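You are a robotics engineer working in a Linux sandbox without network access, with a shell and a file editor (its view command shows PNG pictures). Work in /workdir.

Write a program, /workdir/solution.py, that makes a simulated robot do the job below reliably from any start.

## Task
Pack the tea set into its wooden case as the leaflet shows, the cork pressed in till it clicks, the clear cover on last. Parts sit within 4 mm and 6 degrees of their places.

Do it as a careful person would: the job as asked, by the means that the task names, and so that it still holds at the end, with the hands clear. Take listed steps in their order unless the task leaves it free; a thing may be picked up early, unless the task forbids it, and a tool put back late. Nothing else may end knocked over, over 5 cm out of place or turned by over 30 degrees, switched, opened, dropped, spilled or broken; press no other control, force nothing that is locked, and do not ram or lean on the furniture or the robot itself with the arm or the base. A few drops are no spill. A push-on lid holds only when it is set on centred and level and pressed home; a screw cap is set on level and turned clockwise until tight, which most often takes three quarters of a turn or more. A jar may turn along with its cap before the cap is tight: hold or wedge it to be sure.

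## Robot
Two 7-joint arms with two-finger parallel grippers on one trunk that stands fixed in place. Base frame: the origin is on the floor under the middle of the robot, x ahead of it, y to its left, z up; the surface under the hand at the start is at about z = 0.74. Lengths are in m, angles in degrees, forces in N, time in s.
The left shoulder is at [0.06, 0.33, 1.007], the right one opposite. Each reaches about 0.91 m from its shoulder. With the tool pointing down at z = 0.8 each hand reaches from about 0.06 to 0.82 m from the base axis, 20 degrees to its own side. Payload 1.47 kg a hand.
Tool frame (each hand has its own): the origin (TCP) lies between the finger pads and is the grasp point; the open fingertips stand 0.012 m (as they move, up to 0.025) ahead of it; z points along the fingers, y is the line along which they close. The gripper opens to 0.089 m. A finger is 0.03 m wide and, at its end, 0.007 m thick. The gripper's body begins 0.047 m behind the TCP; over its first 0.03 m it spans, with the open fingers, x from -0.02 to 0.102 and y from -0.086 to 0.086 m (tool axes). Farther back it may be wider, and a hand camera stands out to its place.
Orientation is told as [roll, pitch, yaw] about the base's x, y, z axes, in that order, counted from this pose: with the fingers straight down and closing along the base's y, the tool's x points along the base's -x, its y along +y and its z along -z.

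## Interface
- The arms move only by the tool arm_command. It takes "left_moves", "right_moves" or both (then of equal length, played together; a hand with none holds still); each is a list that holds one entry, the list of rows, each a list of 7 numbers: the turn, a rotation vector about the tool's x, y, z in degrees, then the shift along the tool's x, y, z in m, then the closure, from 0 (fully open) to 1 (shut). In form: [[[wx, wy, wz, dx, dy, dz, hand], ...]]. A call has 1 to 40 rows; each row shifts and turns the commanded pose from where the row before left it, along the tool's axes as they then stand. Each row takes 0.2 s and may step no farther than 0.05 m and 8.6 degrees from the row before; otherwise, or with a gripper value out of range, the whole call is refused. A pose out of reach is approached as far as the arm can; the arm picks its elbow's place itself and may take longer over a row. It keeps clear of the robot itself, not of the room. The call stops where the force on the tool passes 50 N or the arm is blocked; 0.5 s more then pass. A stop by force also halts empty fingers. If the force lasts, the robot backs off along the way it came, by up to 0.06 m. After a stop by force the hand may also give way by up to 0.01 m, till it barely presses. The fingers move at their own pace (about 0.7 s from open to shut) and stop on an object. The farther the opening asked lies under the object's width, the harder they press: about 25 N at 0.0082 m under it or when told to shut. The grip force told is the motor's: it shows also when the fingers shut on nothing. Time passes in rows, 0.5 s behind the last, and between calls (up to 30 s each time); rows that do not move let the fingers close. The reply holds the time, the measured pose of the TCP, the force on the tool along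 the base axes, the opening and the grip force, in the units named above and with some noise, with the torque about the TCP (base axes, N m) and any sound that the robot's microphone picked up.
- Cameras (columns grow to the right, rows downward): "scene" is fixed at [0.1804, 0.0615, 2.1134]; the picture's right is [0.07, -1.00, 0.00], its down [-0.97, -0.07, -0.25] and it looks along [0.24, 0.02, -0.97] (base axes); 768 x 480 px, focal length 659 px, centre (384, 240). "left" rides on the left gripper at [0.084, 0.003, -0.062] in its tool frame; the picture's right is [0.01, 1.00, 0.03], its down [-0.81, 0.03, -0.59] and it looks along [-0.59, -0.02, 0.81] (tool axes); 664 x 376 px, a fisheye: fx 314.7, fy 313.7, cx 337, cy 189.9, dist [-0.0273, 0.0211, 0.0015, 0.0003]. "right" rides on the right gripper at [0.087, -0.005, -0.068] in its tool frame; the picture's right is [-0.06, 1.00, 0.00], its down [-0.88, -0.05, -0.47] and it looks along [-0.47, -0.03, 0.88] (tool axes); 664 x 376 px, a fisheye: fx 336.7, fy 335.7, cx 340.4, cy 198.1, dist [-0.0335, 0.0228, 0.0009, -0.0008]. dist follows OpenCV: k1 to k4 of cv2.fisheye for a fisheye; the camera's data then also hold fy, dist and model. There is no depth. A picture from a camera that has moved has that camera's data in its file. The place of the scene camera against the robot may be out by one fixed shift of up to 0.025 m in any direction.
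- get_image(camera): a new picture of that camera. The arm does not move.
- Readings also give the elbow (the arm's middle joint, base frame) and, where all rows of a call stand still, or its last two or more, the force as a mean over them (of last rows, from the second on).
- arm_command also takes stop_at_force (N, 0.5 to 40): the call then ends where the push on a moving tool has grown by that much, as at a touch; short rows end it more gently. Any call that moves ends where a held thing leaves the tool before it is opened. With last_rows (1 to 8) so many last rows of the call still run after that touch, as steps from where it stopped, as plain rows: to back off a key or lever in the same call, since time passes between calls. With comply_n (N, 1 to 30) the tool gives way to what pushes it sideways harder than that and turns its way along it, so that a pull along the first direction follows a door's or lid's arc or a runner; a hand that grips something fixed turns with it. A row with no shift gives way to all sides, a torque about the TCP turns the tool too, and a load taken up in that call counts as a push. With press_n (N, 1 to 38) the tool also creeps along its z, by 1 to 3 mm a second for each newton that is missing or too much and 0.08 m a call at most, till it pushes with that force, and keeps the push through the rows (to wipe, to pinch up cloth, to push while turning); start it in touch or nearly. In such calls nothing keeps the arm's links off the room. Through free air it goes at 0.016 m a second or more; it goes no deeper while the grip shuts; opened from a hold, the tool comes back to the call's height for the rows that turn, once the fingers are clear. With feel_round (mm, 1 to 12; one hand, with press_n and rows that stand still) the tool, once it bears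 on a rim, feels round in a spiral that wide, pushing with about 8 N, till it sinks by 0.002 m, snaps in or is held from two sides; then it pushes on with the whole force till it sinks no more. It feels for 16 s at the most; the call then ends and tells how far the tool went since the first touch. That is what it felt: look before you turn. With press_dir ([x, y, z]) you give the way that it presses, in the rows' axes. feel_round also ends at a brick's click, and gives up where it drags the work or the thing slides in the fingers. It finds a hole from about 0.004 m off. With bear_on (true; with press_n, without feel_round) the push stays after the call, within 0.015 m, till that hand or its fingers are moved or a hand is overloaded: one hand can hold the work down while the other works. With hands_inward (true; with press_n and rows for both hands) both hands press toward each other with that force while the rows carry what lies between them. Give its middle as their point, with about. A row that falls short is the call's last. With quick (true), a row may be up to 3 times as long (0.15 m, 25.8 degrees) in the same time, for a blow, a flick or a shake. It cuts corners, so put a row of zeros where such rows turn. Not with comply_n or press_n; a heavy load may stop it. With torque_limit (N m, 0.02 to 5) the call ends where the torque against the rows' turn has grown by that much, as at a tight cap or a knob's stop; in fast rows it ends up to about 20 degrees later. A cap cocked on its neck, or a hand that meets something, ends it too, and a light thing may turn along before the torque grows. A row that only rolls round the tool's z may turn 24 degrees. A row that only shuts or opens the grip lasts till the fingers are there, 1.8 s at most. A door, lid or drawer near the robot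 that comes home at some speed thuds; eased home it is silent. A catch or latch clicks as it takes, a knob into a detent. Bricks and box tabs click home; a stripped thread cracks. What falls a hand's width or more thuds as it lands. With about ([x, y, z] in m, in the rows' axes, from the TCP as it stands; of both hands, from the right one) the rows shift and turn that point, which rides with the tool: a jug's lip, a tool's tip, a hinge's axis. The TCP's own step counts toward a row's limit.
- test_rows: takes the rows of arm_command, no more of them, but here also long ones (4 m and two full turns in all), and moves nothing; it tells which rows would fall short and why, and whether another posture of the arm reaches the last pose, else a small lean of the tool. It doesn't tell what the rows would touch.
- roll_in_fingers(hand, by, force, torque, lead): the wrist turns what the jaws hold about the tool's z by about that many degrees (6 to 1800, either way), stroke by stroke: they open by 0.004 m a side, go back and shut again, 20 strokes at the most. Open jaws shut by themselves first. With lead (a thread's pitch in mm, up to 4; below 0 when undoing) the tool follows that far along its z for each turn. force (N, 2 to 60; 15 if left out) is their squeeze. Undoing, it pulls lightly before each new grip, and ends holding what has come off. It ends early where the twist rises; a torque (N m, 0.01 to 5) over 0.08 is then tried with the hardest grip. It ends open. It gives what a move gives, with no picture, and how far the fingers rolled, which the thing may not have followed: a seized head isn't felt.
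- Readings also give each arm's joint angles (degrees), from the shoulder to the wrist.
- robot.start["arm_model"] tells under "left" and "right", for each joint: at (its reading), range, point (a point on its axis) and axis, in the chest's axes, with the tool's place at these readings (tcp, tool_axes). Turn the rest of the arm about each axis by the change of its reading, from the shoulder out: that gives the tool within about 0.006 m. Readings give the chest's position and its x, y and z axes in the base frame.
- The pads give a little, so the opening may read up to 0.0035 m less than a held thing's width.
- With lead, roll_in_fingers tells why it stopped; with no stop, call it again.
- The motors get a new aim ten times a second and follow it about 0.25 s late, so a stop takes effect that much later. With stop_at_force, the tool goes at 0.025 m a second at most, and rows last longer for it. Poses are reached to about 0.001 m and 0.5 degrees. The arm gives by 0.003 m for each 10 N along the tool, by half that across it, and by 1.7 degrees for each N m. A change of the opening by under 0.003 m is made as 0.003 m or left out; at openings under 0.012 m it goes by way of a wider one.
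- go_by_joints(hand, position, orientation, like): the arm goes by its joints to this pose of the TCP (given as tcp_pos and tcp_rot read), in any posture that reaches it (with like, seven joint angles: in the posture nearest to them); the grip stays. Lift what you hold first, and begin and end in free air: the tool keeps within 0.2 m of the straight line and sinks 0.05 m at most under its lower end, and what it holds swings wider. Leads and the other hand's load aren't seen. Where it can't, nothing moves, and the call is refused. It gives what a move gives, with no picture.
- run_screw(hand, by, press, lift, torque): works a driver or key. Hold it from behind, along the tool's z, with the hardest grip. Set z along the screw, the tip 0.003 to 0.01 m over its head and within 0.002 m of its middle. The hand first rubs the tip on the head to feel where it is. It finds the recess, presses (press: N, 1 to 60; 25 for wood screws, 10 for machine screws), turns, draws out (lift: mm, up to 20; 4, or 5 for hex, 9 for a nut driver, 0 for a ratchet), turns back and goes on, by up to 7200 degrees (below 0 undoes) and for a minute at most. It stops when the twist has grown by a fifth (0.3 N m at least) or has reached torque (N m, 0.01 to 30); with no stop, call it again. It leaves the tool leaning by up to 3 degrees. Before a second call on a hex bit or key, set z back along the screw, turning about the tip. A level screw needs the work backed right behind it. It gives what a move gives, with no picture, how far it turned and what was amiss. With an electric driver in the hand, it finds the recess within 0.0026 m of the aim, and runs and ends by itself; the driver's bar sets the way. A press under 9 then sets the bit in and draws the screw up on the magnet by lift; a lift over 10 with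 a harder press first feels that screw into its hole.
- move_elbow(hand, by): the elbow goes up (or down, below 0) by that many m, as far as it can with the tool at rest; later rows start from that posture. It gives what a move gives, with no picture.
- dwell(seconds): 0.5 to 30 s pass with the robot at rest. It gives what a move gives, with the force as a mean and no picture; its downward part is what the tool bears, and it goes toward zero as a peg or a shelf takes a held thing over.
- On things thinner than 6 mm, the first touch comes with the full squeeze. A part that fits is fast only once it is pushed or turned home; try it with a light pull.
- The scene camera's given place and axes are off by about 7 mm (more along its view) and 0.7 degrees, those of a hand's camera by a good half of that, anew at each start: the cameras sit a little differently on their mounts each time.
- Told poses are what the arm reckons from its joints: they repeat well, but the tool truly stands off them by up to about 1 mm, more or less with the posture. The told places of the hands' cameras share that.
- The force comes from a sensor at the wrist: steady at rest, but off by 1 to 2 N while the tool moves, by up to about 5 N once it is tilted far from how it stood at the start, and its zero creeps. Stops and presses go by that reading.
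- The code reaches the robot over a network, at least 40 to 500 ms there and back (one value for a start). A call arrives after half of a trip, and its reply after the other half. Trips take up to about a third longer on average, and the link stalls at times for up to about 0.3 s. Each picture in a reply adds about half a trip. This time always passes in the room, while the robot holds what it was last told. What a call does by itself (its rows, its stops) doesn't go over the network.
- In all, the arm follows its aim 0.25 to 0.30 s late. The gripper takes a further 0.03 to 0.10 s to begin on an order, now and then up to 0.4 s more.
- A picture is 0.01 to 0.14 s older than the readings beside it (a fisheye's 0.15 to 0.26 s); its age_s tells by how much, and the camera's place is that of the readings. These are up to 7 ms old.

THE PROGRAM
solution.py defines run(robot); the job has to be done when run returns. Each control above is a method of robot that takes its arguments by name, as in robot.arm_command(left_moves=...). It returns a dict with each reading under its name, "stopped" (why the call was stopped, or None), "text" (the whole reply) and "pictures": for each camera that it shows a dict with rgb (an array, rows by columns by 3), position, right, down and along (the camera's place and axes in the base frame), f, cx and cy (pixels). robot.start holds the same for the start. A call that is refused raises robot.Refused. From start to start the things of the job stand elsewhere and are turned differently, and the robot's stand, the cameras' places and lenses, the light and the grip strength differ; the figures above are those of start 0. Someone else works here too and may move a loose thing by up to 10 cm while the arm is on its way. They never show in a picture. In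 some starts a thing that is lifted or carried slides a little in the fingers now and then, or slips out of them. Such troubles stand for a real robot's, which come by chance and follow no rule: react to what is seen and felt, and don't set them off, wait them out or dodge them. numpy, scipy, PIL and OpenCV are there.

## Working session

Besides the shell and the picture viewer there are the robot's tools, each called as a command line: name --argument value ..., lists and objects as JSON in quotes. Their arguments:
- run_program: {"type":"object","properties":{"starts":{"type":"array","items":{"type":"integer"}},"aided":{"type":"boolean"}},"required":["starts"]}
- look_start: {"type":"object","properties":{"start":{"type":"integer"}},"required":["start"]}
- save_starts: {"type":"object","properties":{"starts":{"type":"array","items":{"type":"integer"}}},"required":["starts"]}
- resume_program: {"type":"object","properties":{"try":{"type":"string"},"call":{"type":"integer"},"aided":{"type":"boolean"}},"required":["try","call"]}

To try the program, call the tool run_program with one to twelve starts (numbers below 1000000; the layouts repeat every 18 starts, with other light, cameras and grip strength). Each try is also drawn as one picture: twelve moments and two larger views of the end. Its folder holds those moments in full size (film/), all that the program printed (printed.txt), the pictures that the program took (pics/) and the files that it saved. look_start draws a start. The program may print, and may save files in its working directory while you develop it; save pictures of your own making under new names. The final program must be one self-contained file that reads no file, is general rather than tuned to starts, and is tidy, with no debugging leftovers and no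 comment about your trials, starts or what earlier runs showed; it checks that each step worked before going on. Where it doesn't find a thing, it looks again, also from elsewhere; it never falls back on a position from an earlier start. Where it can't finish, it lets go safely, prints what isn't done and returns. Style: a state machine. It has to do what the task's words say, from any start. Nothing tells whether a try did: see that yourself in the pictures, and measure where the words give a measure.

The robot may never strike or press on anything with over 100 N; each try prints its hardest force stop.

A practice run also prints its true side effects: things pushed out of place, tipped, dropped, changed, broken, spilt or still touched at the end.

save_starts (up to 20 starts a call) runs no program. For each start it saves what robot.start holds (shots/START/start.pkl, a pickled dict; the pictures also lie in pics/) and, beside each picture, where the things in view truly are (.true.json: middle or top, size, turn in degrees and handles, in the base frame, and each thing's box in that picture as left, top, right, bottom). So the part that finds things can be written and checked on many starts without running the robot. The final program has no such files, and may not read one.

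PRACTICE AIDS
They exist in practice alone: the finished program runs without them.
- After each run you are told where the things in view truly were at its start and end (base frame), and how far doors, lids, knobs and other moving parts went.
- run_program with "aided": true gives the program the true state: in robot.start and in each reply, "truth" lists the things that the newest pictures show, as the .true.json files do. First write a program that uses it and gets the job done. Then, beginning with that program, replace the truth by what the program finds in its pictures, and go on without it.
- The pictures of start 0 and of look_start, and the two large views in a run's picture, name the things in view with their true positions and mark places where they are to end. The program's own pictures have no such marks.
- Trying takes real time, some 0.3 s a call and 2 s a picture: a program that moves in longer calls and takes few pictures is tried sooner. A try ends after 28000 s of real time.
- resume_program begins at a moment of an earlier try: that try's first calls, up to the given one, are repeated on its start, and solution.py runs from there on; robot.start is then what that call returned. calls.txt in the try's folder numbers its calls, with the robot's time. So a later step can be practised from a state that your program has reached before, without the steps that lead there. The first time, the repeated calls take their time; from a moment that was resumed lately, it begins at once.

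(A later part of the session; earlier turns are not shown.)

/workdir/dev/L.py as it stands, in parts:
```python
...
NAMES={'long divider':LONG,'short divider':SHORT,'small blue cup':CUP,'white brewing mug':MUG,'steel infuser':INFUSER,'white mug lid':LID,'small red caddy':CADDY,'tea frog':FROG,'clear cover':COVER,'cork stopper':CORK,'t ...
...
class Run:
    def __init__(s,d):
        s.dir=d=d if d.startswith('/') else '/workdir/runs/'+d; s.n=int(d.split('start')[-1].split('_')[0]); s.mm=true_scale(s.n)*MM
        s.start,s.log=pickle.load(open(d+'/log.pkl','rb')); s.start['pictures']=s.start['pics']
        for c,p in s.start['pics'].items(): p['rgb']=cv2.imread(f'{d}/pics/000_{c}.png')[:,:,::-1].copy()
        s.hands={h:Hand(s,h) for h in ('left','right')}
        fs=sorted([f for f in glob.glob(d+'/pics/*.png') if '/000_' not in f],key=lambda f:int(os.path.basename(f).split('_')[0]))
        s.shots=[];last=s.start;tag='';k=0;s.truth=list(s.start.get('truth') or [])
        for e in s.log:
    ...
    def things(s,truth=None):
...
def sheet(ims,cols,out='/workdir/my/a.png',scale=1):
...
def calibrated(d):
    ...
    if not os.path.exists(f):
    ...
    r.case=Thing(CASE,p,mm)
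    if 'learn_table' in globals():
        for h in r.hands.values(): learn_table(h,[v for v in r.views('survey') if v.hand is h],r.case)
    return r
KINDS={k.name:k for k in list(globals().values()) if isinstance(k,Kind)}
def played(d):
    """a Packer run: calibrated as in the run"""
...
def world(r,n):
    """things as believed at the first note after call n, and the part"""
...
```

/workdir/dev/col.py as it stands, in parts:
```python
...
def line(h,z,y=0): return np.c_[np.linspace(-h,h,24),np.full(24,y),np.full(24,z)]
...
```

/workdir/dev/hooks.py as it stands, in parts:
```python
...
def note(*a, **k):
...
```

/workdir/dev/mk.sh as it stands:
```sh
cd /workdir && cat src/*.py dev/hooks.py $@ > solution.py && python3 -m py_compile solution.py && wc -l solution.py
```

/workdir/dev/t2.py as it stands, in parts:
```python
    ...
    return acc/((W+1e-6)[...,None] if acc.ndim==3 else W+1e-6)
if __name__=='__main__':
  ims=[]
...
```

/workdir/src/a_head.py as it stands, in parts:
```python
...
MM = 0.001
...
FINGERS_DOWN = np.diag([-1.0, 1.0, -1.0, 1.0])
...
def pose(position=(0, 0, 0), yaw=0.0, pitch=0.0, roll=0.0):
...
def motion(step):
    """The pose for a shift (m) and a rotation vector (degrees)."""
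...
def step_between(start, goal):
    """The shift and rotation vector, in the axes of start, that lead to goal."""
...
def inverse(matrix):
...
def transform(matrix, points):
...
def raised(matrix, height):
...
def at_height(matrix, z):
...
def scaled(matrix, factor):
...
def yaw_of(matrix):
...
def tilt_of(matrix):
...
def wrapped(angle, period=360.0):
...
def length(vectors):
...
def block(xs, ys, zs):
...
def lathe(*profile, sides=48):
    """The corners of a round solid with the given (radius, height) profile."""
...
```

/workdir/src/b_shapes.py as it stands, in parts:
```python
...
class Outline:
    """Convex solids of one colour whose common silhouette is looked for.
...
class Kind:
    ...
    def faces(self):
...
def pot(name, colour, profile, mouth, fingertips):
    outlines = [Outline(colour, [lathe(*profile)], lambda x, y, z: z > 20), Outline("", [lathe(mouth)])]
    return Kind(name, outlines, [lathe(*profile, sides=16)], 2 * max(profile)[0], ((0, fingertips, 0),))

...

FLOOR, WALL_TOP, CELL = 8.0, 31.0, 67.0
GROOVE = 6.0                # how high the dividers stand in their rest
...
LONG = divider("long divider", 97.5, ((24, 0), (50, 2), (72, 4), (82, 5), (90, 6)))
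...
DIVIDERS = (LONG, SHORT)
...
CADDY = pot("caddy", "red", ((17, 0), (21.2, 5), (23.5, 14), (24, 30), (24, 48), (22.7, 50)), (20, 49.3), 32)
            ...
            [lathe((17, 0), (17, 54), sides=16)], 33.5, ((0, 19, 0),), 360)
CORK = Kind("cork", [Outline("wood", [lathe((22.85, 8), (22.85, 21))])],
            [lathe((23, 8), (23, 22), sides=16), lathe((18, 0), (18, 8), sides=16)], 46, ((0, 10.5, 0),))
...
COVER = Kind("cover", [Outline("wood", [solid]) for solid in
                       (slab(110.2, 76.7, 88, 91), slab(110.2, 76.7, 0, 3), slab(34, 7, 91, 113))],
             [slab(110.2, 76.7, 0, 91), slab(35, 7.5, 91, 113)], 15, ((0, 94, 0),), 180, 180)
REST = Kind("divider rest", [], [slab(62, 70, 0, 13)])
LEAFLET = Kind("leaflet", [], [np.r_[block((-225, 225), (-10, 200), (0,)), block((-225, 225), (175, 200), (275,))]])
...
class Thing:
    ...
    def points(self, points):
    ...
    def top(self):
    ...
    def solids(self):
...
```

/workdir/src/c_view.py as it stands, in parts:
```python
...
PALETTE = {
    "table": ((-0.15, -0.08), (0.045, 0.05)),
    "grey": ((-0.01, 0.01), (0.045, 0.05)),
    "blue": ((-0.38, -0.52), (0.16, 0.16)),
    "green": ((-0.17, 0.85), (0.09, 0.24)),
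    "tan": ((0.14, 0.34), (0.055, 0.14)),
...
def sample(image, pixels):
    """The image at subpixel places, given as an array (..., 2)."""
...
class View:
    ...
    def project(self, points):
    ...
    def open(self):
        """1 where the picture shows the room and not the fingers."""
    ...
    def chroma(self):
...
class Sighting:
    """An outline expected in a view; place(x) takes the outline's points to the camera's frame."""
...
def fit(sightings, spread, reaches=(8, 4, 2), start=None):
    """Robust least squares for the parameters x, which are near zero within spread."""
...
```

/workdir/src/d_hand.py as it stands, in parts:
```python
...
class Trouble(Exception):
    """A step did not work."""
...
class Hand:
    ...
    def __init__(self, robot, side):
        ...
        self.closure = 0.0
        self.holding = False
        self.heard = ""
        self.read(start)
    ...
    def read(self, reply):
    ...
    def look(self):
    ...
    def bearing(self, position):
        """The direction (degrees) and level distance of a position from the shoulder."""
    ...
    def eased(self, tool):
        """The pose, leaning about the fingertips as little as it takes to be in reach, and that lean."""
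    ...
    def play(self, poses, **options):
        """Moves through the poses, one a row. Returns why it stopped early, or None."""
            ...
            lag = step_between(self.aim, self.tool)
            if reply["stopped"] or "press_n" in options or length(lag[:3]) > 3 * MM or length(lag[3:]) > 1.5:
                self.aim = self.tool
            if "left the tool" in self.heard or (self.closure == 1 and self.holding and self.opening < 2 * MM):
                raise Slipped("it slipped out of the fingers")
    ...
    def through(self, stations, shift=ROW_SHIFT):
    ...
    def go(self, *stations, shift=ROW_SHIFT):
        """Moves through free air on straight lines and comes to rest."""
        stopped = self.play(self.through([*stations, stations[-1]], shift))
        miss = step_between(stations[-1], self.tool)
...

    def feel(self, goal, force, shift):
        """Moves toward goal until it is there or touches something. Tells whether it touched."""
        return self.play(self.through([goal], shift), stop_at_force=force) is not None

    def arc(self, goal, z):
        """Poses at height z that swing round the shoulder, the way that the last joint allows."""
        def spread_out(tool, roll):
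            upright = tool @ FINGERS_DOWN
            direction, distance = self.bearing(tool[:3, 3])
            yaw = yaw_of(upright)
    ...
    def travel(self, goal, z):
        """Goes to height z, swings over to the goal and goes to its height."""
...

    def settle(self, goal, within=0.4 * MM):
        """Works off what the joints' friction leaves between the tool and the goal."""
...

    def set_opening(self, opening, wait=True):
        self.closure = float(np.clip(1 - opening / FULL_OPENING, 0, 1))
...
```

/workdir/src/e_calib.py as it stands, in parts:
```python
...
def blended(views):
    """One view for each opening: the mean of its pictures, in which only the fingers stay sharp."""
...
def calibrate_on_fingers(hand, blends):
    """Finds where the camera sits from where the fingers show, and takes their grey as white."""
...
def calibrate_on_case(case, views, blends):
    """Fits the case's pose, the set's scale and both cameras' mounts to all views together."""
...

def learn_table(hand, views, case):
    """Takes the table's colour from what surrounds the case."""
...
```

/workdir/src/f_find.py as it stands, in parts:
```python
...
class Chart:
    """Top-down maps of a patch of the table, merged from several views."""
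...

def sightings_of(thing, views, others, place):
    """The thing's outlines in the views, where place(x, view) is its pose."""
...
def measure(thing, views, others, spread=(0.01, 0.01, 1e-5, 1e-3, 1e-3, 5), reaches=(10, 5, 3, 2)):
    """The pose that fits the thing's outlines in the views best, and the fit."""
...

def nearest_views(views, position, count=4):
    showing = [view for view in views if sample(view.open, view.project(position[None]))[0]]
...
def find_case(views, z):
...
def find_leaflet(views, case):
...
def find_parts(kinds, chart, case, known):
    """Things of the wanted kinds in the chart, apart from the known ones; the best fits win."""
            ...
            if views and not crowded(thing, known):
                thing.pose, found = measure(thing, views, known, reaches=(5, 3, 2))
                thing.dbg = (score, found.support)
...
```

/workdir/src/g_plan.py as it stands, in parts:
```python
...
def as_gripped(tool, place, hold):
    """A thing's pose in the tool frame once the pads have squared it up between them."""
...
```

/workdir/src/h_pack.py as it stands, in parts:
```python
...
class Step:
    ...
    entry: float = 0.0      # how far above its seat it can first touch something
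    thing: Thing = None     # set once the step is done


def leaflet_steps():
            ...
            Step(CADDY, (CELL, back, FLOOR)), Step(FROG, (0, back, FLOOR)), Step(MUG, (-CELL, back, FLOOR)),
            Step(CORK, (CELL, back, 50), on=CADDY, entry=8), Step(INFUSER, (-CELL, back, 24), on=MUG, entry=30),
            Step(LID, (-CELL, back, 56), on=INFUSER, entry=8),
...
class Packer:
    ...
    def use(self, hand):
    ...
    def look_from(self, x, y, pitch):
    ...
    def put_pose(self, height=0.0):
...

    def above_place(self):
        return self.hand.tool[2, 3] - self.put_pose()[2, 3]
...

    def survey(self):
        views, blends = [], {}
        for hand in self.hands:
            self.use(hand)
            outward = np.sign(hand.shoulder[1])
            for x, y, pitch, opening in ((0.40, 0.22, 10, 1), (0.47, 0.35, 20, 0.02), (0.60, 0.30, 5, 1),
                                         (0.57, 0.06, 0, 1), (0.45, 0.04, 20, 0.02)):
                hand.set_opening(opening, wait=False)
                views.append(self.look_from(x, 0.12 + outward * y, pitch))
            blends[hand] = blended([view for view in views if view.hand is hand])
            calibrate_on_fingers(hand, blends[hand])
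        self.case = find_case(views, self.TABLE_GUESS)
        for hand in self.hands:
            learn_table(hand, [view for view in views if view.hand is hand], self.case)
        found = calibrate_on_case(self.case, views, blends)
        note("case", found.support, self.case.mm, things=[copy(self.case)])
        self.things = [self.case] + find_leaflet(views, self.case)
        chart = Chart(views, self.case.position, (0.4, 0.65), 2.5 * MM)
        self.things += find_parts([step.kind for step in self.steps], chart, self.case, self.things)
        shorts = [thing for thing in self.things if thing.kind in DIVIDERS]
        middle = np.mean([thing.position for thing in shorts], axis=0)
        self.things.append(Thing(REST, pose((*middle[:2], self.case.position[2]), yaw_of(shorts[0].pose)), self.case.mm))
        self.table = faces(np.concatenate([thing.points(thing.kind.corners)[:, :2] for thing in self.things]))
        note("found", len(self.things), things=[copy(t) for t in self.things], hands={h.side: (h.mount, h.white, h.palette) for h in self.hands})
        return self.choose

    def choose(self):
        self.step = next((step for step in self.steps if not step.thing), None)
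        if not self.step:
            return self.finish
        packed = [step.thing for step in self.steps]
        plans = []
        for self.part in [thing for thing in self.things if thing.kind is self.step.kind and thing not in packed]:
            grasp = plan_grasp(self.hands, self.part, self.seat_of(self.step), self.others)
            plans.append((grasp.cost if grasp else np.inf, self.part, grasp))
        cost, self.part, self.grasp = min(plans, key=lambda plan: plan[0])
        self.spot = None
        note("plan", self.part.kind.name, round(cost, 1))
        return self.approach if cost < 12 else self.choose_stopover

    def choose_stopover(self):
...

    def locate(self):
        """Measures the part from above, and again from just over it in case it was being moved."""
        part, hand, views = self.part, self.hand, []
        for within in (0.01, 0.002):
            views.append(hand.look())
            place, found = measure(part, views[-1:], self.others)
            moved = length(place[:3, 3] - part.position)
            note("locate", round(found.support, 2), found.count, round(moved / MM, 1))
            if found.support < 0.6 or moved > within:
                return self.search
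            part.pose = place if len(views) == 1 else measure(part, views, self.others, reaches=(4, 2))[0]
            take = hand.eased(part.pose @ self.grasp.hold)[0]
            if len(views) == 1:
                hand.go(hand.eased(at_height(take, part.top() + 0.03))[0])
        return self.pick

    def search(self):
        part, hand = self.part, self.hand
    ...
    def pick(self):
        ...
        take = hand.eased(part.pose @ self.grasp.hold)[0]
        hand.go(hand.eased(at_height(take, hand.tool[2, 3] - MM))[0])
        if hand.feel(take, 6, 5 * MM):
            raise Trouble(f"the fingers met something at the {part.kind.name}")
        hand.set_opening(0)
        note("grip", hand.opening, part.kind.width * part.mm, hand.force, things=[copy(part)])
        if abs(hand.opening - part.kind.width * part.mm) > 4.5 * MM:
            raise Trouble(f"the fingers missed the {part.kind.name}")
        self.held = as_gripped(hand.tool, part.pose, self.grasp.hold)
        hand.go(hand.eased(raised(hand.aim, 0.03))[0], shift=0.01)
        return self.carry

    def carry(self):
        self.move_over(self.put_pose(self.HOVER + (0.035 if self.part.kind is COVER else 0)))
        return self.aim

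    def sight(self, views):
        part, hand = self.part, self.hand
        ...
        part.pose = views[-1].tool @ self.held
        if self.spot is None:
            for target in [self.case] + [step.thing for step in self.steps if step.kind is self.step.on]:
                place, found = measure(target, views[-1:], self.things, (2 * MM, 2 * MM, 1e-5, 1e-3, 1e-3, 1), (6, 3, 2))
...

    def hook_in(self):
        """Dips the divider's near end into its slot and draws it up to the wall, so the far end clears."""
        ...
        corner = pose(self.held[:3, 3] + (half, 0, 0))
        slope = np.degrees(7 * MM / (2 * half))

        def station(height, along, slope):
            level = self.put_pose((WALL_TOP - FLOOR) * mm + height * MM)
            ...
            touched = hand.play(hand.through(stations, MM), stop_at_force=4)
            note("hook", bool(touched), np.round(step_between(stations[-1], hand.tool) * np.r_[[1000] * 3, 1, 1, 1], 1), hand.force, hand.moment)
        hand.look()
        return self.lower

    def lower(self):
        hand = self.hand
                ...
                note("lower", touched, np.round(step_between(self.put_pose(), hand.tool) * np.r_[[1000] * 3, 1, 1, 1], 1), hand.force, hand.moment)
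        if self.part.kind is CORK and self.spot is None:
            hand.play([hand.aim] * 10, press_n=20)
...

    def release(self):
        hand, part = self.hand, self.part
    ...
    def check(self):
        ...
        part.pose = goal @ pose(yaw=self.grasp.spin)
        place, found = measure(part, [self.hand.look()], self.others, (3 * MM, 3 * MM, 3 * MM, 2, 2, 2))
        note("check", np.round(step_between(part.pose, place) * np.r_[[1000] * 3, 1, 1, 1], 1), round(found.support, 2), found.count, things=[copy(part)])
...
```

```bash
cd /workdir && python3 - <<'E'
p='src/e_calib.py';s=open(p).read()
a=s.index('def learn_table')
s=s[:a]+'''def learn_colour(name, points, views):
    """Takes the shade of a colour from how the points show in the views."""
    seen = [sample(view.chroma(), pixels)[sample(view.open, pixels) > 0]
            for view in views for pixels in [view.project(points)]]
    for view in views:
        view.hand.palette[name] = (np.median(np.concatenate(seen), axis=0), PALETTE[name][1])
        vars(view).pop("colours", None)


'''
open(p,'w').write(s)
p='dev/L.py';s=open(p).read()
s=s.replace('''    if 'learn_table' in globals():
        for h in r.hands.values(): learn_table(h,[v for v in r.views('survey') if v.hand is h],r.case)
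''','''    V=r.views('survey');learn_colour('table',r.case.points(lathe((150,0),(175,0),(200,0))),V);learn_colour('brown',r.case.points(lathe((20,FLOOR),(40,FLOOR))),V)
''')
open(p,'w').write(s)

p='src/d_hand.py';s=open(p).read()
s=s.replace('''            if reply["stopped"] or "press_n" in options or length(lag[:3]) > 3 * MM or length(lag[3:]) > 1.5:''','''            if reply["stopped"] or length(lag[:3]) > 1.6 * MM or length(lag[3:]) > 1:''')
s=s.replace('''            if "left the tool" in self.heard or (self.closure == 1 and self.holding and self.opening < 2 * MM):''','''            if self.closure == 1 and ("left the tool" in self.heard or self.opening < 2 * MM):''').replace("        self.holding = False\n","")
a=s.index('        stopped = self.play(self.through([*stations');b=s.index('    def feel')
s=s[:a]+'''        for way in (stations, stations[-1:]):
            stopped = self.play(self.through([*way, way[-1]], shift))
            miss = step_between(way[-1], self.tool)
            if stopped:
                raise Trouble(f"the {self.side} arm met something on its way")
            if length(miss[:3]) < 3 * MM and length(miss[3:]) < 2:
                return
        raise Trouble(f"the {self.side} arm does not reach")

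'''+s[b:]
a=s.index('    def settle');b=s.index('    def set_opening')
s=s[:a]+s[b:]
open(p,'w').write(s)

p='src/b_shapes.py';s=open(p).read()
s=s.replace('''lambda x, y, z: z > 20), Outline("", [lathe(mouth)])]''','''lambda x, y, z: z > 20), Outline("", [lathe(mouth)]),
                Outline("bark", [lathe(*profile)], lambda x, y, z: z < 7)]''')
s=s.replace('''[Outline("wood", [lathe((22.85, 8), (22.85, 21))])],''','''[Outline("wood", [lathe((22.85, 8), (22.85, 21))], lambda x, y, z: z < 20.9),
                     Outline("wood", [lathe((22.85, 21))])],''')
s=s.replace("FLOOR, WALL_TOP, CELL = 8.0,","FLOOR, WALL_TOP, CELL = 8.5,")
open(p,'w').write(s)

p='src/f_find.py';s=open(p).read()
a=s.index('def sightings_of');b=s.index('def nearest_views')
s=s[:a]+'''def measure(thing, views, others, spread, frame=None):
    """The pose that best fits the thing's outlines in the views, and the fit.

    spread tells how far it may be shifted (mm) and turned (degrees) in the axes of frame.
    """
    frame = thing.pose if frame is None else frame
    local = inverse(frame) @ thing.pose
    spread = np.array(spread) * (MM, MM, MM, 1, 1, thing.kind.grip_turn > 15) + 1e-5
    blockers = [solid for other in others if other is not thing and other.kind not in (COVER, REST, LEAFLET)
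                and length(other.position - thing.position) < 0.25 for solid in other.solids()]
    sightings = [Sighting(view, outline, lambda x, to_camera=inverse(view.camera) @ frame:
                          to_camera @ motion(x) @ scaled(local, thing.mm), blockers)
                 for view in views for outline in thing.kind.outlines]
    found = fit(sightings, spread, (4, 2, 2))
    for start in [np.zeros(6)] + [side * step for step in np.diag(spread) for side in (1, -1)
                                  if step[:3].sum() > 1.6 * MM or step[3:].sum() > 2.5]:
        if found.support < 0.9 and len(views) < 3:
            found = max(found, fit(sightings, spread, (8, 4, 2, 2), start), key=lambda entry: entry.support)
    return frame @ motion(found.x) @ local, found


def standing(place, z):
    """The upright pose at height z that is nearest to a fitted one."""
    return pose((*place[:2, 3], z), yaw_of(place))


'''+s[b:]
s=s.replace("measure(thing, views, known, reaches=(5, 3, 2))","measure(thing, views, known, (4, 4, 0, 0, 0, 2))")
open(p,'w').write(s)

p='src/h_pack.py';s=open(p).read()
a=s.index('    def survey(self)');b=s.index('    def choose(self)')
s=s[:a]+'''    def survey(self):
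        self.views = views = []
        for hand in self.hands:
            self.use(hand)
            outward = np.sign(hand.shoulder[1])
            for x, y, pitch, opening in ((0.40, 0.22, 10, 1), (0.47, 0.35, 20, 0.02), (0.60, 0.30, 5, 1),
                                         (0.57, 0.06, 0, 1), (0.45, 0.04, 20, 0.02)):
                hand.set_opening(opening, wait=False)
                views.append(self.look_from(x, 0.12 + outward * y, pitch))
            calibrate_on_fingers(hand, blended([view for view in views if view.hand is hand]))
        self.case = find_case(views, self.TABLE_GUESS)
        return self.calibrate

    def calibrate(self):
        case, views = self.case, self.views
        for hand in reversed(self.hands):
            self.use(hand)
            hand.set_opening(0.06, wait=False)
            direction, distance = hand.bearing(case.position)
            position = transform(pose((*hand.shoulder[:2], case.position[2] + 0.17), direction), (min(distance, 0.68), 0, 0))
            for turn in (-40, -160, -280):
                hand.travel(pose(position, direction + turn) @ FINGERS_DOWN, position[2] + 0.02)
                views.append(hand.look())
        learn_colour("table", case.points(lathe((150, 0), (175, 0), (200, 0))), views)
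        learn_colour("brown", case.points(lathe((20, FLOOR), (40, FLOOR))), views)
        blends = {hand: blended([view for view in views if view.hand is hand]) for hand in self.hands}
        found = calibrate_on_case(case, views, blends)
        self.things = [case] + find_leaflet(views, case)
        note("case", round(found.support, 2), round(case.mm / MM, 3))
        return self.take_stock

    def take_stock(self):
        views = self.views
        chart = Chart(views, self.case.position, (0.4, 0.65), 2.5 * MM)
        self.things += find_parts([step.kind for step in self.steps], chart, self.case, self.things)
        shorts = [thing for thing in self.things if thing.kind in DIVIDERS]
        middle = np.mean([thing.position for thing in shorts], axis=0)
        self.things.append(Thing(REST, pose((*middle[:2], self.case.position[2]), yaw_of(shorts[0].pose)), self.case.mm))
        self.table = faces(np.concatenate([thing.points(thing.kind.corners)[:, :2] for thing in self.things]))
        for thing in self.things:
            if thing.kind is CADDY:
                learn_colour("red", thing.points(lathe((21, 45))), views)
            if thing.kind is LONG:
                learn_colour("tan", thing.points(block(range(-90, 91, 5), (0,), (24,))), views)
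        note("found", len(self.things), hands={h.side: (h.mount, h.white, h.palette) for h in self.hands})
        return self.choose

'''+s[b:]
a=s.index('    def locate(self)');b=s.index('    def search(self)')
s=s[:a]+'''    def locate(self):
        """Measures the part from above, and again from just over it in case it was being moved."""
        part, hand = self.part, self.hand
        for within in (8 * MM, 2 * MM):
            place, found = measure(part, [hand.look()], self.others, (3, 3, 0.3, 0, 0, 2))
            moved = length(place[:2, 3] - part.position[:2])
            if found.support < 0.6 or moved > within:
                note("LOST", round(found.support, 2), found.count, round(moved / MM, 1))
                return self.search
            part.pose = standing(place, part.position[2])
            note("locate", round(found.support, 2), found.count, round(moved / MM, 1))
            hand.go(hand.eased(at_height(part.pose @ self.grasp.hold, part.top() + 0.026 + within))[0])
        return self.pick

'''+s[b:]
s=s.replace('''        hand.go(hand.eased(at_height(take, hand.tool[2, 3] - MM))[0])
''','')
s=s.replace('''        hand.set_opening(0)
        note("grip", hand.opening, part.kind.width * part.mm, hand.force, things=[copy(part)])
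''','''        self.held = as_gripped(hand.tool, part.pose, self.grasp.hold)
        hand.set_opening(0)
        note("grip", round(hand.opening / part.mm, 1), hand.force)
''')
a=s.index('    def sight(self');b=s.index('    def hook_in(self)')
s=s[:a]+'''    def follow_case(self, view):
        """Measures the case anew; what is packed in it goes along."""
        case = self.case
        place, found = measure(case, [view], self.things, (1.5, 1.5, 0.2, 0.03, 0.03, 0.7))
        if found.support > 0.7 and found.count > 60:
            change = standing(place, case.position[2]) @ inverse(case.pose)
            for thing in [case] + [step.thing for step in self.steps if step.thing]:
                thing.pose = change @ thing.pose
        note("target case", np.round(found.x * np.r_[[1000] * 3, 1, 1, 1], 1), round(found.support, 2), found.count)

    def sight(self):
        """Measures how the part sits in the fingers, and where its place is."""
        part, view = self.part, self.hand.look()
        part.pose = view.tool @ self.held
        place, found = measure(part, [view], self.others, (3, 0.3, 3, 0.1, 4, 0.2), view.tool @ pose((0, 0, 0.015)))
        if found.support > 0.6:
            part.pose, self.held = place, inverse(view.tool) @ place
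        note("held", np.round(found.x * np.r_[[1000] * 3, 1, 1, 1], 1), round(found.support, 2), found.count)
        if self.spot is None:
            self.follow_case(view)
            for below in [step.thing for step in self.steps if step.kind is self.step.on]:
                place, found = measure(below, [view], self.things, (2, 2, 0.2, 0, 0, 0))
                if found.support > 0.75 and found.count > 25:
                    below.pose = standing(place, below.position[2])
                note("target", below.kind.name, np.round(found.x[:3] * 1000, 1), round(found.support, 2), found.count)

    def aim(self):
        hand = self.hand
        self.sight()
        if self.spot is None and self.part.kind is not COVER:
            hand.go(self.put_pose(max(self.step.entry, 28 * (not self.step.on)) * self.case.mm + 0.007))
            self.sight()
        if self.spot is None and self.part.kind in DIVIDERS:
            return self.hook_in
        hand.go(self.put_pose(self.above_place() - 2 * MM))
        return self.lower

    def back_off(self):
        note("BLOCKED", round(self.above_place() / MM, 1))
        self.step.tries += 1
        if self.step.tries > 4:
            raise Trouble("it does not go in")
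        self.hand.go(raised(self.hand.aim, self.hover() - self.above_place()), shift=0.008)
        return self.aim

'''+s[b:]
s=s.replace('''hand.force, hand.moment)
        hand.look()
''','''hand.force)
            if touched:
                return self.back_off
''')
s=s.replace("self.put_pose(self.HOVER + (0.035 if self.part.kind is COVER else 0))","self.put_pose(self.hover())")
s=s.replace('''    def above_place(self)''','''    def hover(self):
        return 0.1 if self.part.kind is COVER else self.HOVER

    def above_place(self)''')
s=s.replace("    thing: Thing = None     # set once the step is done\n","    thing: Thing = None     # set once the step is done\n    tries: int = 0\n")
s=s.replace("(CELL, back, 50), on=CADDY","(CELL, back, 52.5), on=CADDY")
a=s.index('        if self.part.kind is CORK and self.spot is None:');b=s.index('    def release(self)')
s=s[:a]+'''        if self.above_place() > 4 * MM:
            return self.back_off
        return self.press if self.part.kind is CORK and self.spot is None else self.release

    def press(self):
        hand = self.hand
        for force in (25, 38):
            hand.play([hand.aim] * 12, press_n=force)
            note("press", round(self.above_place() / MM, 1), hand.force, "click" in hand.heard)
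            if "click" in hand.heard:
                break
        return self.release

'''+s[b:]
a=s.index('        place, found = measure(part, [self.hand.look()], self.others, (3 * MM');b=s.index('        if self.spot is None:\n            self.step.thing')
s=s[:a]+'''        view = self.hand.look()
        place, found = measure(part, [view], self.others, (3, 3, 0.3, 0, 0, 2))
        if found.support > 0.6:
            part.pose = standing(place, part.position[2])
        note("check", np.round(found.x * np.r_[[1000] * 3, 1, 1, 1], 1), round(found.support, 2), found.count)
'''+s[b:]
s=s.replace(", hand.force, hand.moment)",", hand.force)")
open(p,'w').write(s)
E
cat > dev/lg.py <<'E'
"""python3 dev/lg.py RUNGLOB [regex] : notes of a run, with errors against the truth (mm in case axes, tilt believed/true)"""
import re
from L import *
def truth_err(kind,P,mm,truth,axes):
    c=transform(P,(0,0,kind.height/2*mm));A=[a for a in truth or [] if NAMES.get(a['name']) is kind]
    if not A: return None
    a=min(A,key=lambda a:length(c-a['centre']))
    return np.r_[(c-a['centre'])@axes[:3,:3]*1000,wrapped(yaw_of(P)-a['yaw'],kind.period if kind.period>15 else 180) if kind.grip_turn>15 or kind.period>15 else 0,tilt_of(P),a['tilt']]
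def notes(d):
    s,log=pickle.load(open(d+'/log.pkl','rb'));n=0;t=0;truth=None
    for e in log:
        n=e.get('n',n);t=e.get('t',t);truth=e.get('truth',truth);err=None;name=''
        x=e['text'] if e['call']=='note' else ('STOP '+str(e.get('stopped'))[14:90]+' '+e['stack'][0] if e.get('stopped') and 'as much as' not in e['stopped'] else None)
        if not x: continue
        w=x.split()[0]
        if e.get('part') is not None: name=e['world'][e['part']][0]
        if w in ('locate','held','check'): k,P,mm=e['world'][e['part']];err=truth_err(KINDS[k],P,mm,truth,e['world'][0][1])
        if w=='target': k,P,mm=[a for a in e['world'] if a[0]==x.split()[1]][0];err=truth_err(KINDS[k],P,mm,truth,e['world'][0][1])
        yield n,t,re.sub(r'\s+',' ',x).replace('[ ','[').replace('-0. ','0 ').replace('0. ','0 '),err,name,e
if __name__=='__main__':
  for d in sorted(glob.glob('/workdir/runs/'+sys.argv[1]+'*')):
    print('==',d.split('/')[-1])
    for n,t,x,err,name,e in notes(d):
        if len(sys.argv)>3 and not int(sys.argv[3])<=n<=int(sys.argv[4]): continue
        if (re.search(sys.argv[2],x) if len(sys.argv)>2 and sys.argv[2] else not re.match('state|locate|lower False|hook False',x)): print(n,x,name if x[0].isupper() else '','' if err is None else 'ERR '+' '.join('%.1f'%v for v in err))
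E
sh dev/mk.sh
```

```text
1372 solution.py
```

run_program --starts '[3]' --aided true

```text
start 3: the program ran to its end; ended at 184 s after 107 calls; force stops 0; side effects: set long is still touched; picture: runs/011_start3/film.png
truly, at the start (base frame, m): long divider middle [0.62, 0.364, 0.762], turned -76.0 degrees; short divider middle [0.553, 0.357, 0.762], turned 96.0 degrees; short divider middle [0.582, 0.356, 0.762], turned 98.0 degrees; small blue cup middle [0.627, 0.157, 0.763], turned -97.0 degrees; small blue cup middle [0.433, 0.332, 0.763], turned 150.0 degrees; small blue cup middle [0.284, -0.053, 0.763], turned 43.0 degrees; white brewing mug middle [0.312, -0.15, 0.765], turned -109.0 degrees; steel infuser middle [0.26, -0.207, 0.762], turned 38.0 degrees; white mug lid middle [0.371, -0.066, 0.757], turned -21.0 degrees; small red caddy middle [0.439, 0.473, 0.767], turned -116.0 degrees; tea frog middle [0.335, 0.197, 0.769], turned 3.0 degrees; clear cover middle [0.528, -0.192, 0.799], turned -115.0 degrees; cork stopper middle [0.324, 0.033, 0.752], turned -164.0 degrees; tea set case middle [0.474, 0.1, 0.757], turned -95.0 degrees; divider rest middle [0.599, 0.361, 0.748], turned -84.0 degrees; leaflet middle [0.8, 0.037, 0.874], turned -95.0 degrees
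truly, at the end (base frame, m): long divider middle [0.476, 0.106, 0.785], turned -95.0 degrees; short divider middle [0.553, 0.357, 0.762], turned 96.0 degrees; short divider middle [0.582, 0.356, 0.762], turned 98.0 degrees; small blue cup middle [0.627, 0.157, 0.763], turned -97.0 degrees; small blue cup middle [0.433, 0.332, 0.763], turned 150.0 degrees; small blue cup middle [0.284, -0.053, 0.763], turned 43.0 degrees; white brewing mug middle [0.312, -0.15, 0.765], turned -109.0 degrees; steel infuser middle [0.26, -0.207, 0.762], turned 38.0 degrees; white mug lid middle [0.371, -0.066, 0.757], turned -21.0 degrees; small red caddy middle [0.439, 0.473, 0.767], turned -116.0 degrees; tea frog middle [0.335, 0.197, 0.769], turned 3.0 degrees; clear cover middle [0.528, -0.192, 0.799], turned -115.0 degrees; cork stopper middle [0.324, 0.033, 0.752], turned -164.0 degrees; tea set case middle [0.475, 0.106, 0.757], turned -95.0 degrees; divider rest middle [0.599, 0.361, 0.748], turned -84.0 degrees; green mailer left inner wall middle [0.334, -0.536, 0.743], turned to -0.0 degrees (shut 90.0, open 0.0)
truly, parts that move: green mailer left inner wall turns from 90 (shut) to 0 (open) degrees: -0 at the start, -0 to -0 on the way, -0 at the end; green mailer left wall top turns from 90 (shut) to 0 (open) degrees: -0 at the start, -0 to -0 on the way, -0 at the end; green mailer left outer wall turns from 90 (shut) to 0 (open) degrees: -0 at the start, -0 to -0 on the way, -0 at the end; green mailer left front ear turns from 90 (shut) to 0 (open) degrees: -0 at the start, -0 to -0 on the way, -0 at the end
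Traceback (most recent call last):
  File "solution.py", line 1366, in run
    _run(_Spy(robot))
    ~~~~^^^^^^^^^^^^^
  File "solution.py", line 1331, in run
    Packer(robot).run()
    ~~~~~~~~~~~~~~~~~^^
  File "solution.py", line 1030, in run
    state = state()
  File "solution.py", line 1262, in back_off
    raise Trouble("it does not go in")
<run_path>.Trouble: it does not go in
```

```bash
cd /workdir && python3 dev/lg.py 011
```

```text
== 011_start3
45 case 0.91 1.03  
45 found 16  
45 plan long divider 1.9  
52 grip 5.0 [0.3 0.4 -0.1]  
53 STOP 5 (left hand): the held thing left the tool; the commanded pose is now the pick  
53 SLIPPED pick long divider 
59 plan long divider 1.9  
66 grip 5.0 [0.3 0.2 0.2]  
69 held [-0.8 -0.2 1.9 0 0.3 0.1] 1.0 85  ERR 1.0 -0.5 -1.3 -0.6 0.4 1.0
69 target case [-0.1 0 0.2 0 0 0 ] 0.99 152  ERR -0.6 0.2 1.4 0.4 0.0 0.0
71 held [0 0 0.1 0 0.1 0.1] 1.0 85  ERR 0.4 0.1 -1.3 -0.7 0.2 1.0
71 target case [0 0 0.3 0 0 0 ] 0.98 151  ERR -0.5 0.2 1.4 0.4 0.0 0.0
75 hook True [-0.1 0.6 -3.9 -0.1 -0.5 -0.1] [0.4 0.3 0 ]  
75 BLOCKED 19.0 long divider 
77 held [-0.2 0 0.6 0 0.7 0 ] 1.0 82  ERR 0.7 -0.2 -1.3 -0.6 0.2 0.0
77 target case [-0.7 -0.1 0.1 0 0 -0.1] 1.0 150  ERR -0.2 0.2 1.4 0.3 0.0 0.0
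79 held [0 0 0.1 0 0 0 ] 1.0 82  ERR 0.7 0.0 -1.7 -0.6 0.3 0.0
79 target case [-0.4 0.4 0 0 0 0 ] 0.99 153  ERR -0.6 0.5 1.4 0.4 0.0 0.0
83 hook True [1.6 0.1 -3.9 -0.1 -0.5 -0.1] [-0.1 -1.5 0.9]  
83 BLOCKED 19.0 long divider 
85 held [-0.3 0 0.5 0 1.7 0 ] 1.0 83  ERR 0.7 -0.6 -2.1 -0.6 1.3 1.0
85 target case [-1.4 -0.5 0.1 0 0 -0.1] 1.0 153  ERR 0.0 0.2 1.4 0.3 0.0 0.0
87 held [0 0 0.2 0 0.1 0 ] 0.98 81  ERR 0.6 -1.1 -2.1 -0.0 0.3 1.0
87 target case [-0.1 -0.2 0 0 0 0 ] 0.99 145  ERR -0.1 0.0 1.4 0.3 0.0 0.0
91 hook True [1.8 0.3 -5.4 0.2 -1.1 0.2] [0.4 -0.4 0.3]  
91 BLOCKED 20.5 long divider 
93 held [0 0 0.1 0 0.5 -0.1] 1.0 81  ERR 1.1 -0.4 -2.1 0.1 0.7 2.0
93 target case [-1.2 0.5 0.1 0 0 0 ] 1.0 149  ERR -0.2 -0.4 1.4 0.3 0.0 0.0
95 held [0 0 -0.1 0 -0.1 0 ] 1.0 81  ERR 1.0 -0.6 -1.7 0.4 0.2 1.0
95 target case [-0.1 0 0 0 0 0 ] 0.99 145  ERR -0.4 -0.5 1.4 0.4 0.0 0.0
99 hook True [-0.7 -0.1 -2.8 0 -0.2 -0.1] [0 -0.4 0.2]  
99 BLOCKED 18.0 long divider 
101 held [-0.2 0 0.1 0 1.4 0 ] 1.0 82  ERR 1.0 0.2 -2.1 -0.6 1.3 1.0
101 target case [-0.5 0.1 0.1 0 0 -0.1] 1.0 146  ERR 0.2 -0.3 1.4 0.3 0.0 0.0
103 held [0.1 0 -0.4 0 0 0 ] 0.99 80  ERR 1.2 -0.3 -1.5 0.3 0.2 0.0
103 target case [0.1 0.3 0.7 0 0 0 ] 0.98 148  ERR 0.2 -0.0 1.4 0.3 0.0 0.0
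107 hook True [-0.5 0.7 -3.2 -0.4 -0.2 -0.1] [0.1 -0.2 -0.2]  
107 BLOCKED 18.4 long divider 
```

```bash
cd /workdir/dev && cat > t12.py <<'E'
from L import *
r=played('011');ims=[]
def patch(v,T,c,z,half=14,k=14):
    u=np.arange(-half*k,half*k)/k;X,Y=np.meshgrid(c[0]+u,c[1]-u)
    im=cv2.remap(v.rgb[:,:,::-1].copy(),np.float32(v.project(T.points(np.dstack([X,Y,X*0+z])))),None,cv2.INTER_CUBIC)
    im=np.clip(im*(200/np.percentile(im,90)),0,255).astype(np.uint8)
    for i in range(0,2*half+1):
        L=8 if (i-half)%5==0 else 3
        cv2.line(im,(i*k,half*k-L),(i*k,half*k+L),(0,255,0));cv2.line(im,(half*k-L,i*k),(half*k+L,i*k),(0,255,0))
    return im
for n in (71,103):
    v=r.view(n);T,p=world(r,n+1);ims+=[patch(v,T[0],(-96,0),26),patch(v,T[0],(-96,0),31),patch(v,T[0],(-33.5,62.5),26),patch(v,T[0],(-33.5,-62.5),26)]
sheet(ims,4)
E
python3 t12.py; python3 tx.py 011 70 76
```

```text
70 133.6 ['aim', 'go'] {'left_': 2} [0.4765, 0.1259, 0.8309] [0.2, -0.3, -94.5] aim [0.4765 0.126  0.8316] 0.0051 [0.3, 0.2, -0.3] 
72 135.4 ['hook_in', 'play'] {'left_': 5, 'stop_': 4} [0.4765, 0.125, 0.8264] [0.0, -2.5, -94.4] aim [0.4765 0.1256 0.8266] 0.0051 [0.3, 0.1, -0.1] 
73 137.8 ['hook_in', 'play'] {'left_': 9, 'stop_': 4} [0.4769, 0.1253, 0.8183] [0.0, -2.5, -94.4] aim [0.4765 0.1256 0.8181] 0.0051 [0.4, 0.3, -0.1] 
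74 139.1 ['hook_in', 'play'] {'left_': 3, 'stop_': 4} [0.4776, 0.1274, 0.8185] [0.0, -2.6, -94.4] aim [0.4767 0.1284 0.8181] 0.0051 [0.0, -1.0, 0.2] 
75 141.1 ['hook_in', 'play'] {'left_': 8, 'stop_': 4} [0.4772, 0.1263, 0.8149] [0.1, -0.9, -94.4] aim [0.4766 0.1264 0.811 ] 0.0051 [0.4, 0.3, 0.0] stopped in row 7 (left hand): the force on the tool changed by as much
76 143.1 ['back_off', 'go'] {'left_': 7} [0.4771, 0.1269, 0.8558] [0.2, -0.9, -94.4] aim [0.4772 0.1263 0.8559] 0.0051 [0.4, 0.0, -0.4] 
```

View /workdir/my/a.png

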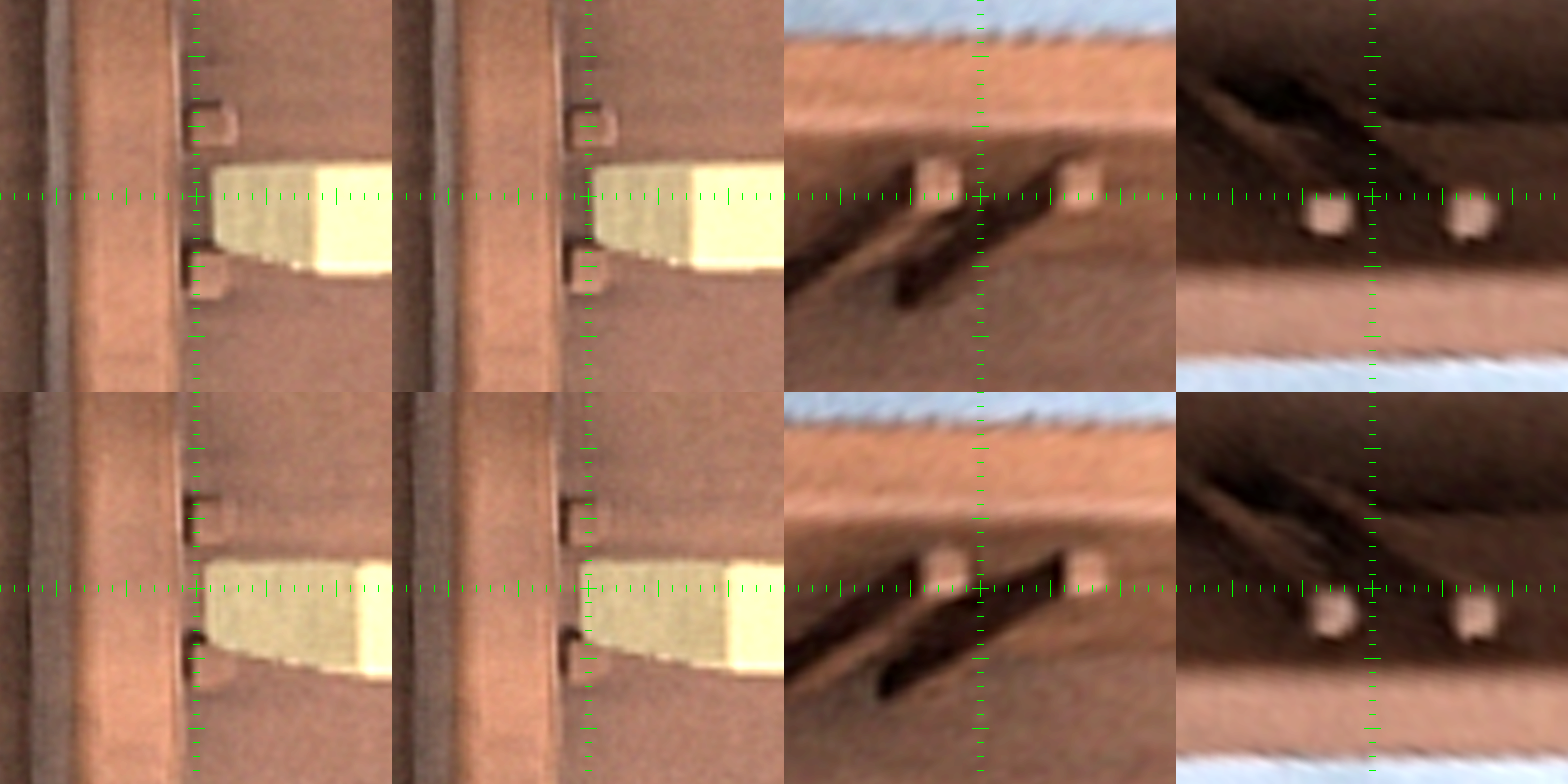

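```bash
cd /workdir && python3 - <<'E'
p='src/d_hand.py';s=open(p).read()
a=s.index('    def feel');b=s.index('    def arc')
s=s[:a]+'''    def feel(self, goal, force, shift):
        """Moves toward goal until it is there or touches something. Tells whether it touched.

        The way is reckoned from the measured pose, which works off the joints' friction.
        """
        self.aim = self.tool
        return self.play(self.through([goal], shift), stop_at_force=force) is not None

'''+s[b:]
open(p,'w').write(s)
p='src/h_pack.py';s=open(p).read()
a=s.index('        def station(height');b=s.index('    def lower(self)')
s=s[:a]+'''        ends = transform(self.held, ((-half, 0, 0), (half, 0, 0)))

        def station(height, along, dip, aside=0.0):
            level = self.put_pose((WALL_TOP - FLOOR) * mm + height * MM)
            swing, slope = np.degrees(np.array((aside, -dip)) * MM / (2 * half))
            return level @ corner @ pose((along * MM, 0, 0), swing, slope) @ inverse(corner)

        def reach(goal, tries=3):
            for _ in range(tries):
                touched = hand.feel(goal, 2.5, MM)
                aside = (transform(inverse(goal) @ hand.tool, ends) - ends)[:, 1]
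                note("hook", bool(touched), np.round(step_between(goal, hand.tool) * np.r_[[1000] * 3, 1, 1, 1], 1), np.round(aside / MM, 1), hand.force)
                if touched or np.abs(aside).max() < 0.45 * MM:
                    break
            return not touched

        if not all(reach(goal) for goal in (station(2, -2, 7), station(-3.5, -2, 7), station(-3.5, 0.5, 7))):
            return self.back_off
        for aside in (0, 1.3, -1.3, 2.6, -2.6):
            reach(station(-5, 0.5, 6, aside))
            if reach(station(-8, 0.3, 0, aside), 1):
                return self.lower
        return self.back_off

'''+s[b:]
s=s.replace("        slope = np.degrees(7 * MM / (2 * half))\n\n","")
open(p,'w').write(s)
E
sh dev/mk.sh
```

```text
1387 solution.py
```

run_program --starts '[3]' --aided true

```text
start 3: the program ran to its end; ended at 258 s after 165 calls; force stops 0; side effects: set short1 is still touched; picture: runs/012_start3/film.png
truly, at the start (base frame, m): long divider middle [0.62, 0.364, 0.762], turned -76.0 degrees; short divider middle [0.553, 0.357, 0.762], turned 96.0 degrees; short divider middle [0.582, 0.356, 0.762], turned 98.0 degrees; small blue cup middle [0.627, 0.157, 0.763], turned -97.0 degrees; small blue cup middle [0.433, 0.332, 0.763], turned 150.0 degrees; small blue cup middle [0.284, -0.053, 0.763], turned 43.0 degrees; white brewing mug middle [0.312, -0.15, 0.765], turned -109.0 degrees; steel infuser middle [0.26, -0.207, 0.762], turned 38.0 degrees; white mug lid middle [0.371, -0.066, 0.757], turned -21.0 degrees; small red caddy middle [0.439, 0.473, 0.767], turned -116.0 degrees; tea frog middle [0.335, 0.197, 0.769], turned 3.0 degrees; clear cover middle [0.528, -0.192, 0.799], turned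 -115.0 degrees; cork stopper middle [0.324, 0.033, 0.752], turned -164.0 degrees; tea set case middle [0.474, 0.1, 0.757], turned -95.0 degrees; divider rest middle [0.599, 0.361, 0.748], turned -84.0 degrees; leaflet middle [0.8, 0.037, 0.874], turned -95.0 degrees
truly, at the end (base frame, m): long divider middle [0.475, 0.104, 0.765], turned -94.0 degrees; short divider middle [0.472, 0.069, 0.765], turned -4.0 degrees; short divider middle [0.475, 0.139, 0.785], turned -4.0 degrees; small blue cup middle [0.627, 0.157, 0.763], turned -97.0 degrees; small blue cup middle [0.433, 0.332, 0.763], turned 150.0 degrees; small blue cup middle [0.284, -0.053, 0.763], turned 43.0 degrees; white brewing mug middle [0.312, -0.15, 0.765], turned -109.0 degrees; steel infuser middle [0.26, -0.207, 0.762], turned 38.0 degrees; white mug lid middle [0.371, -0.066, 0.757], turned -21.0 degrees; small red caddy middle [0.439, 0.473, 0.767], turned -116.0 degrees; clear cover middle [0.528, -0.192, 0.799], turned -115.0 degrees; cork stopper middle [0.324, 0.033, 0.752], turned -164.0 degrees; tea set case middle [0.475, 0.103, 0.757], turned -94.0 degrees; divider rest middle [0.598, 0.361, 0.748], turned -85.0 degrees; green mailer left inner wall middle [0.334, -0.536, 0.743], turned to -0.0 degrees (shut 90.0, open 0.0); leaflet middle [0.8, 0.037, 0.874], turned -95.0 degrees
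truly, parts that move: green mailer left inner wall turns from 90 (shut) to 0 (open) degrees: -0 at the start, -0 to -0 on the way, -0 at the end; green mailer left wall top turns from 90 (shut) to 0 (open) degrees: -0 at the start, -0 to -0 on the way, -0 at the end; green mailer left outer wall turns from 90 (shut) to 0 (open) degrees: -0 at the start, -0 to -0 on the way, -0 at the end; green mailer left front ear turns from 90 (shut) to 0 (open) degrees: -0 at the start, -0 to -0 on the way, -0 at the end
Traceback (most recent call last):
  File "solution.py", line 1381, in run
    _run(_Spy(robot))
    ~~~~^^^^^^^^^^^^^
  File "solution.py", line 1346, in run
    Packer(robot).run()
    ~~~~~~~~~~~~~~~~~^^
  File "solution.py", line 1034, in run
    state = state()
  File "solution.py", line 1266, in back_off
    raise Trouble("it does not go in")
<run_path>.Trouble: it does not go in
```

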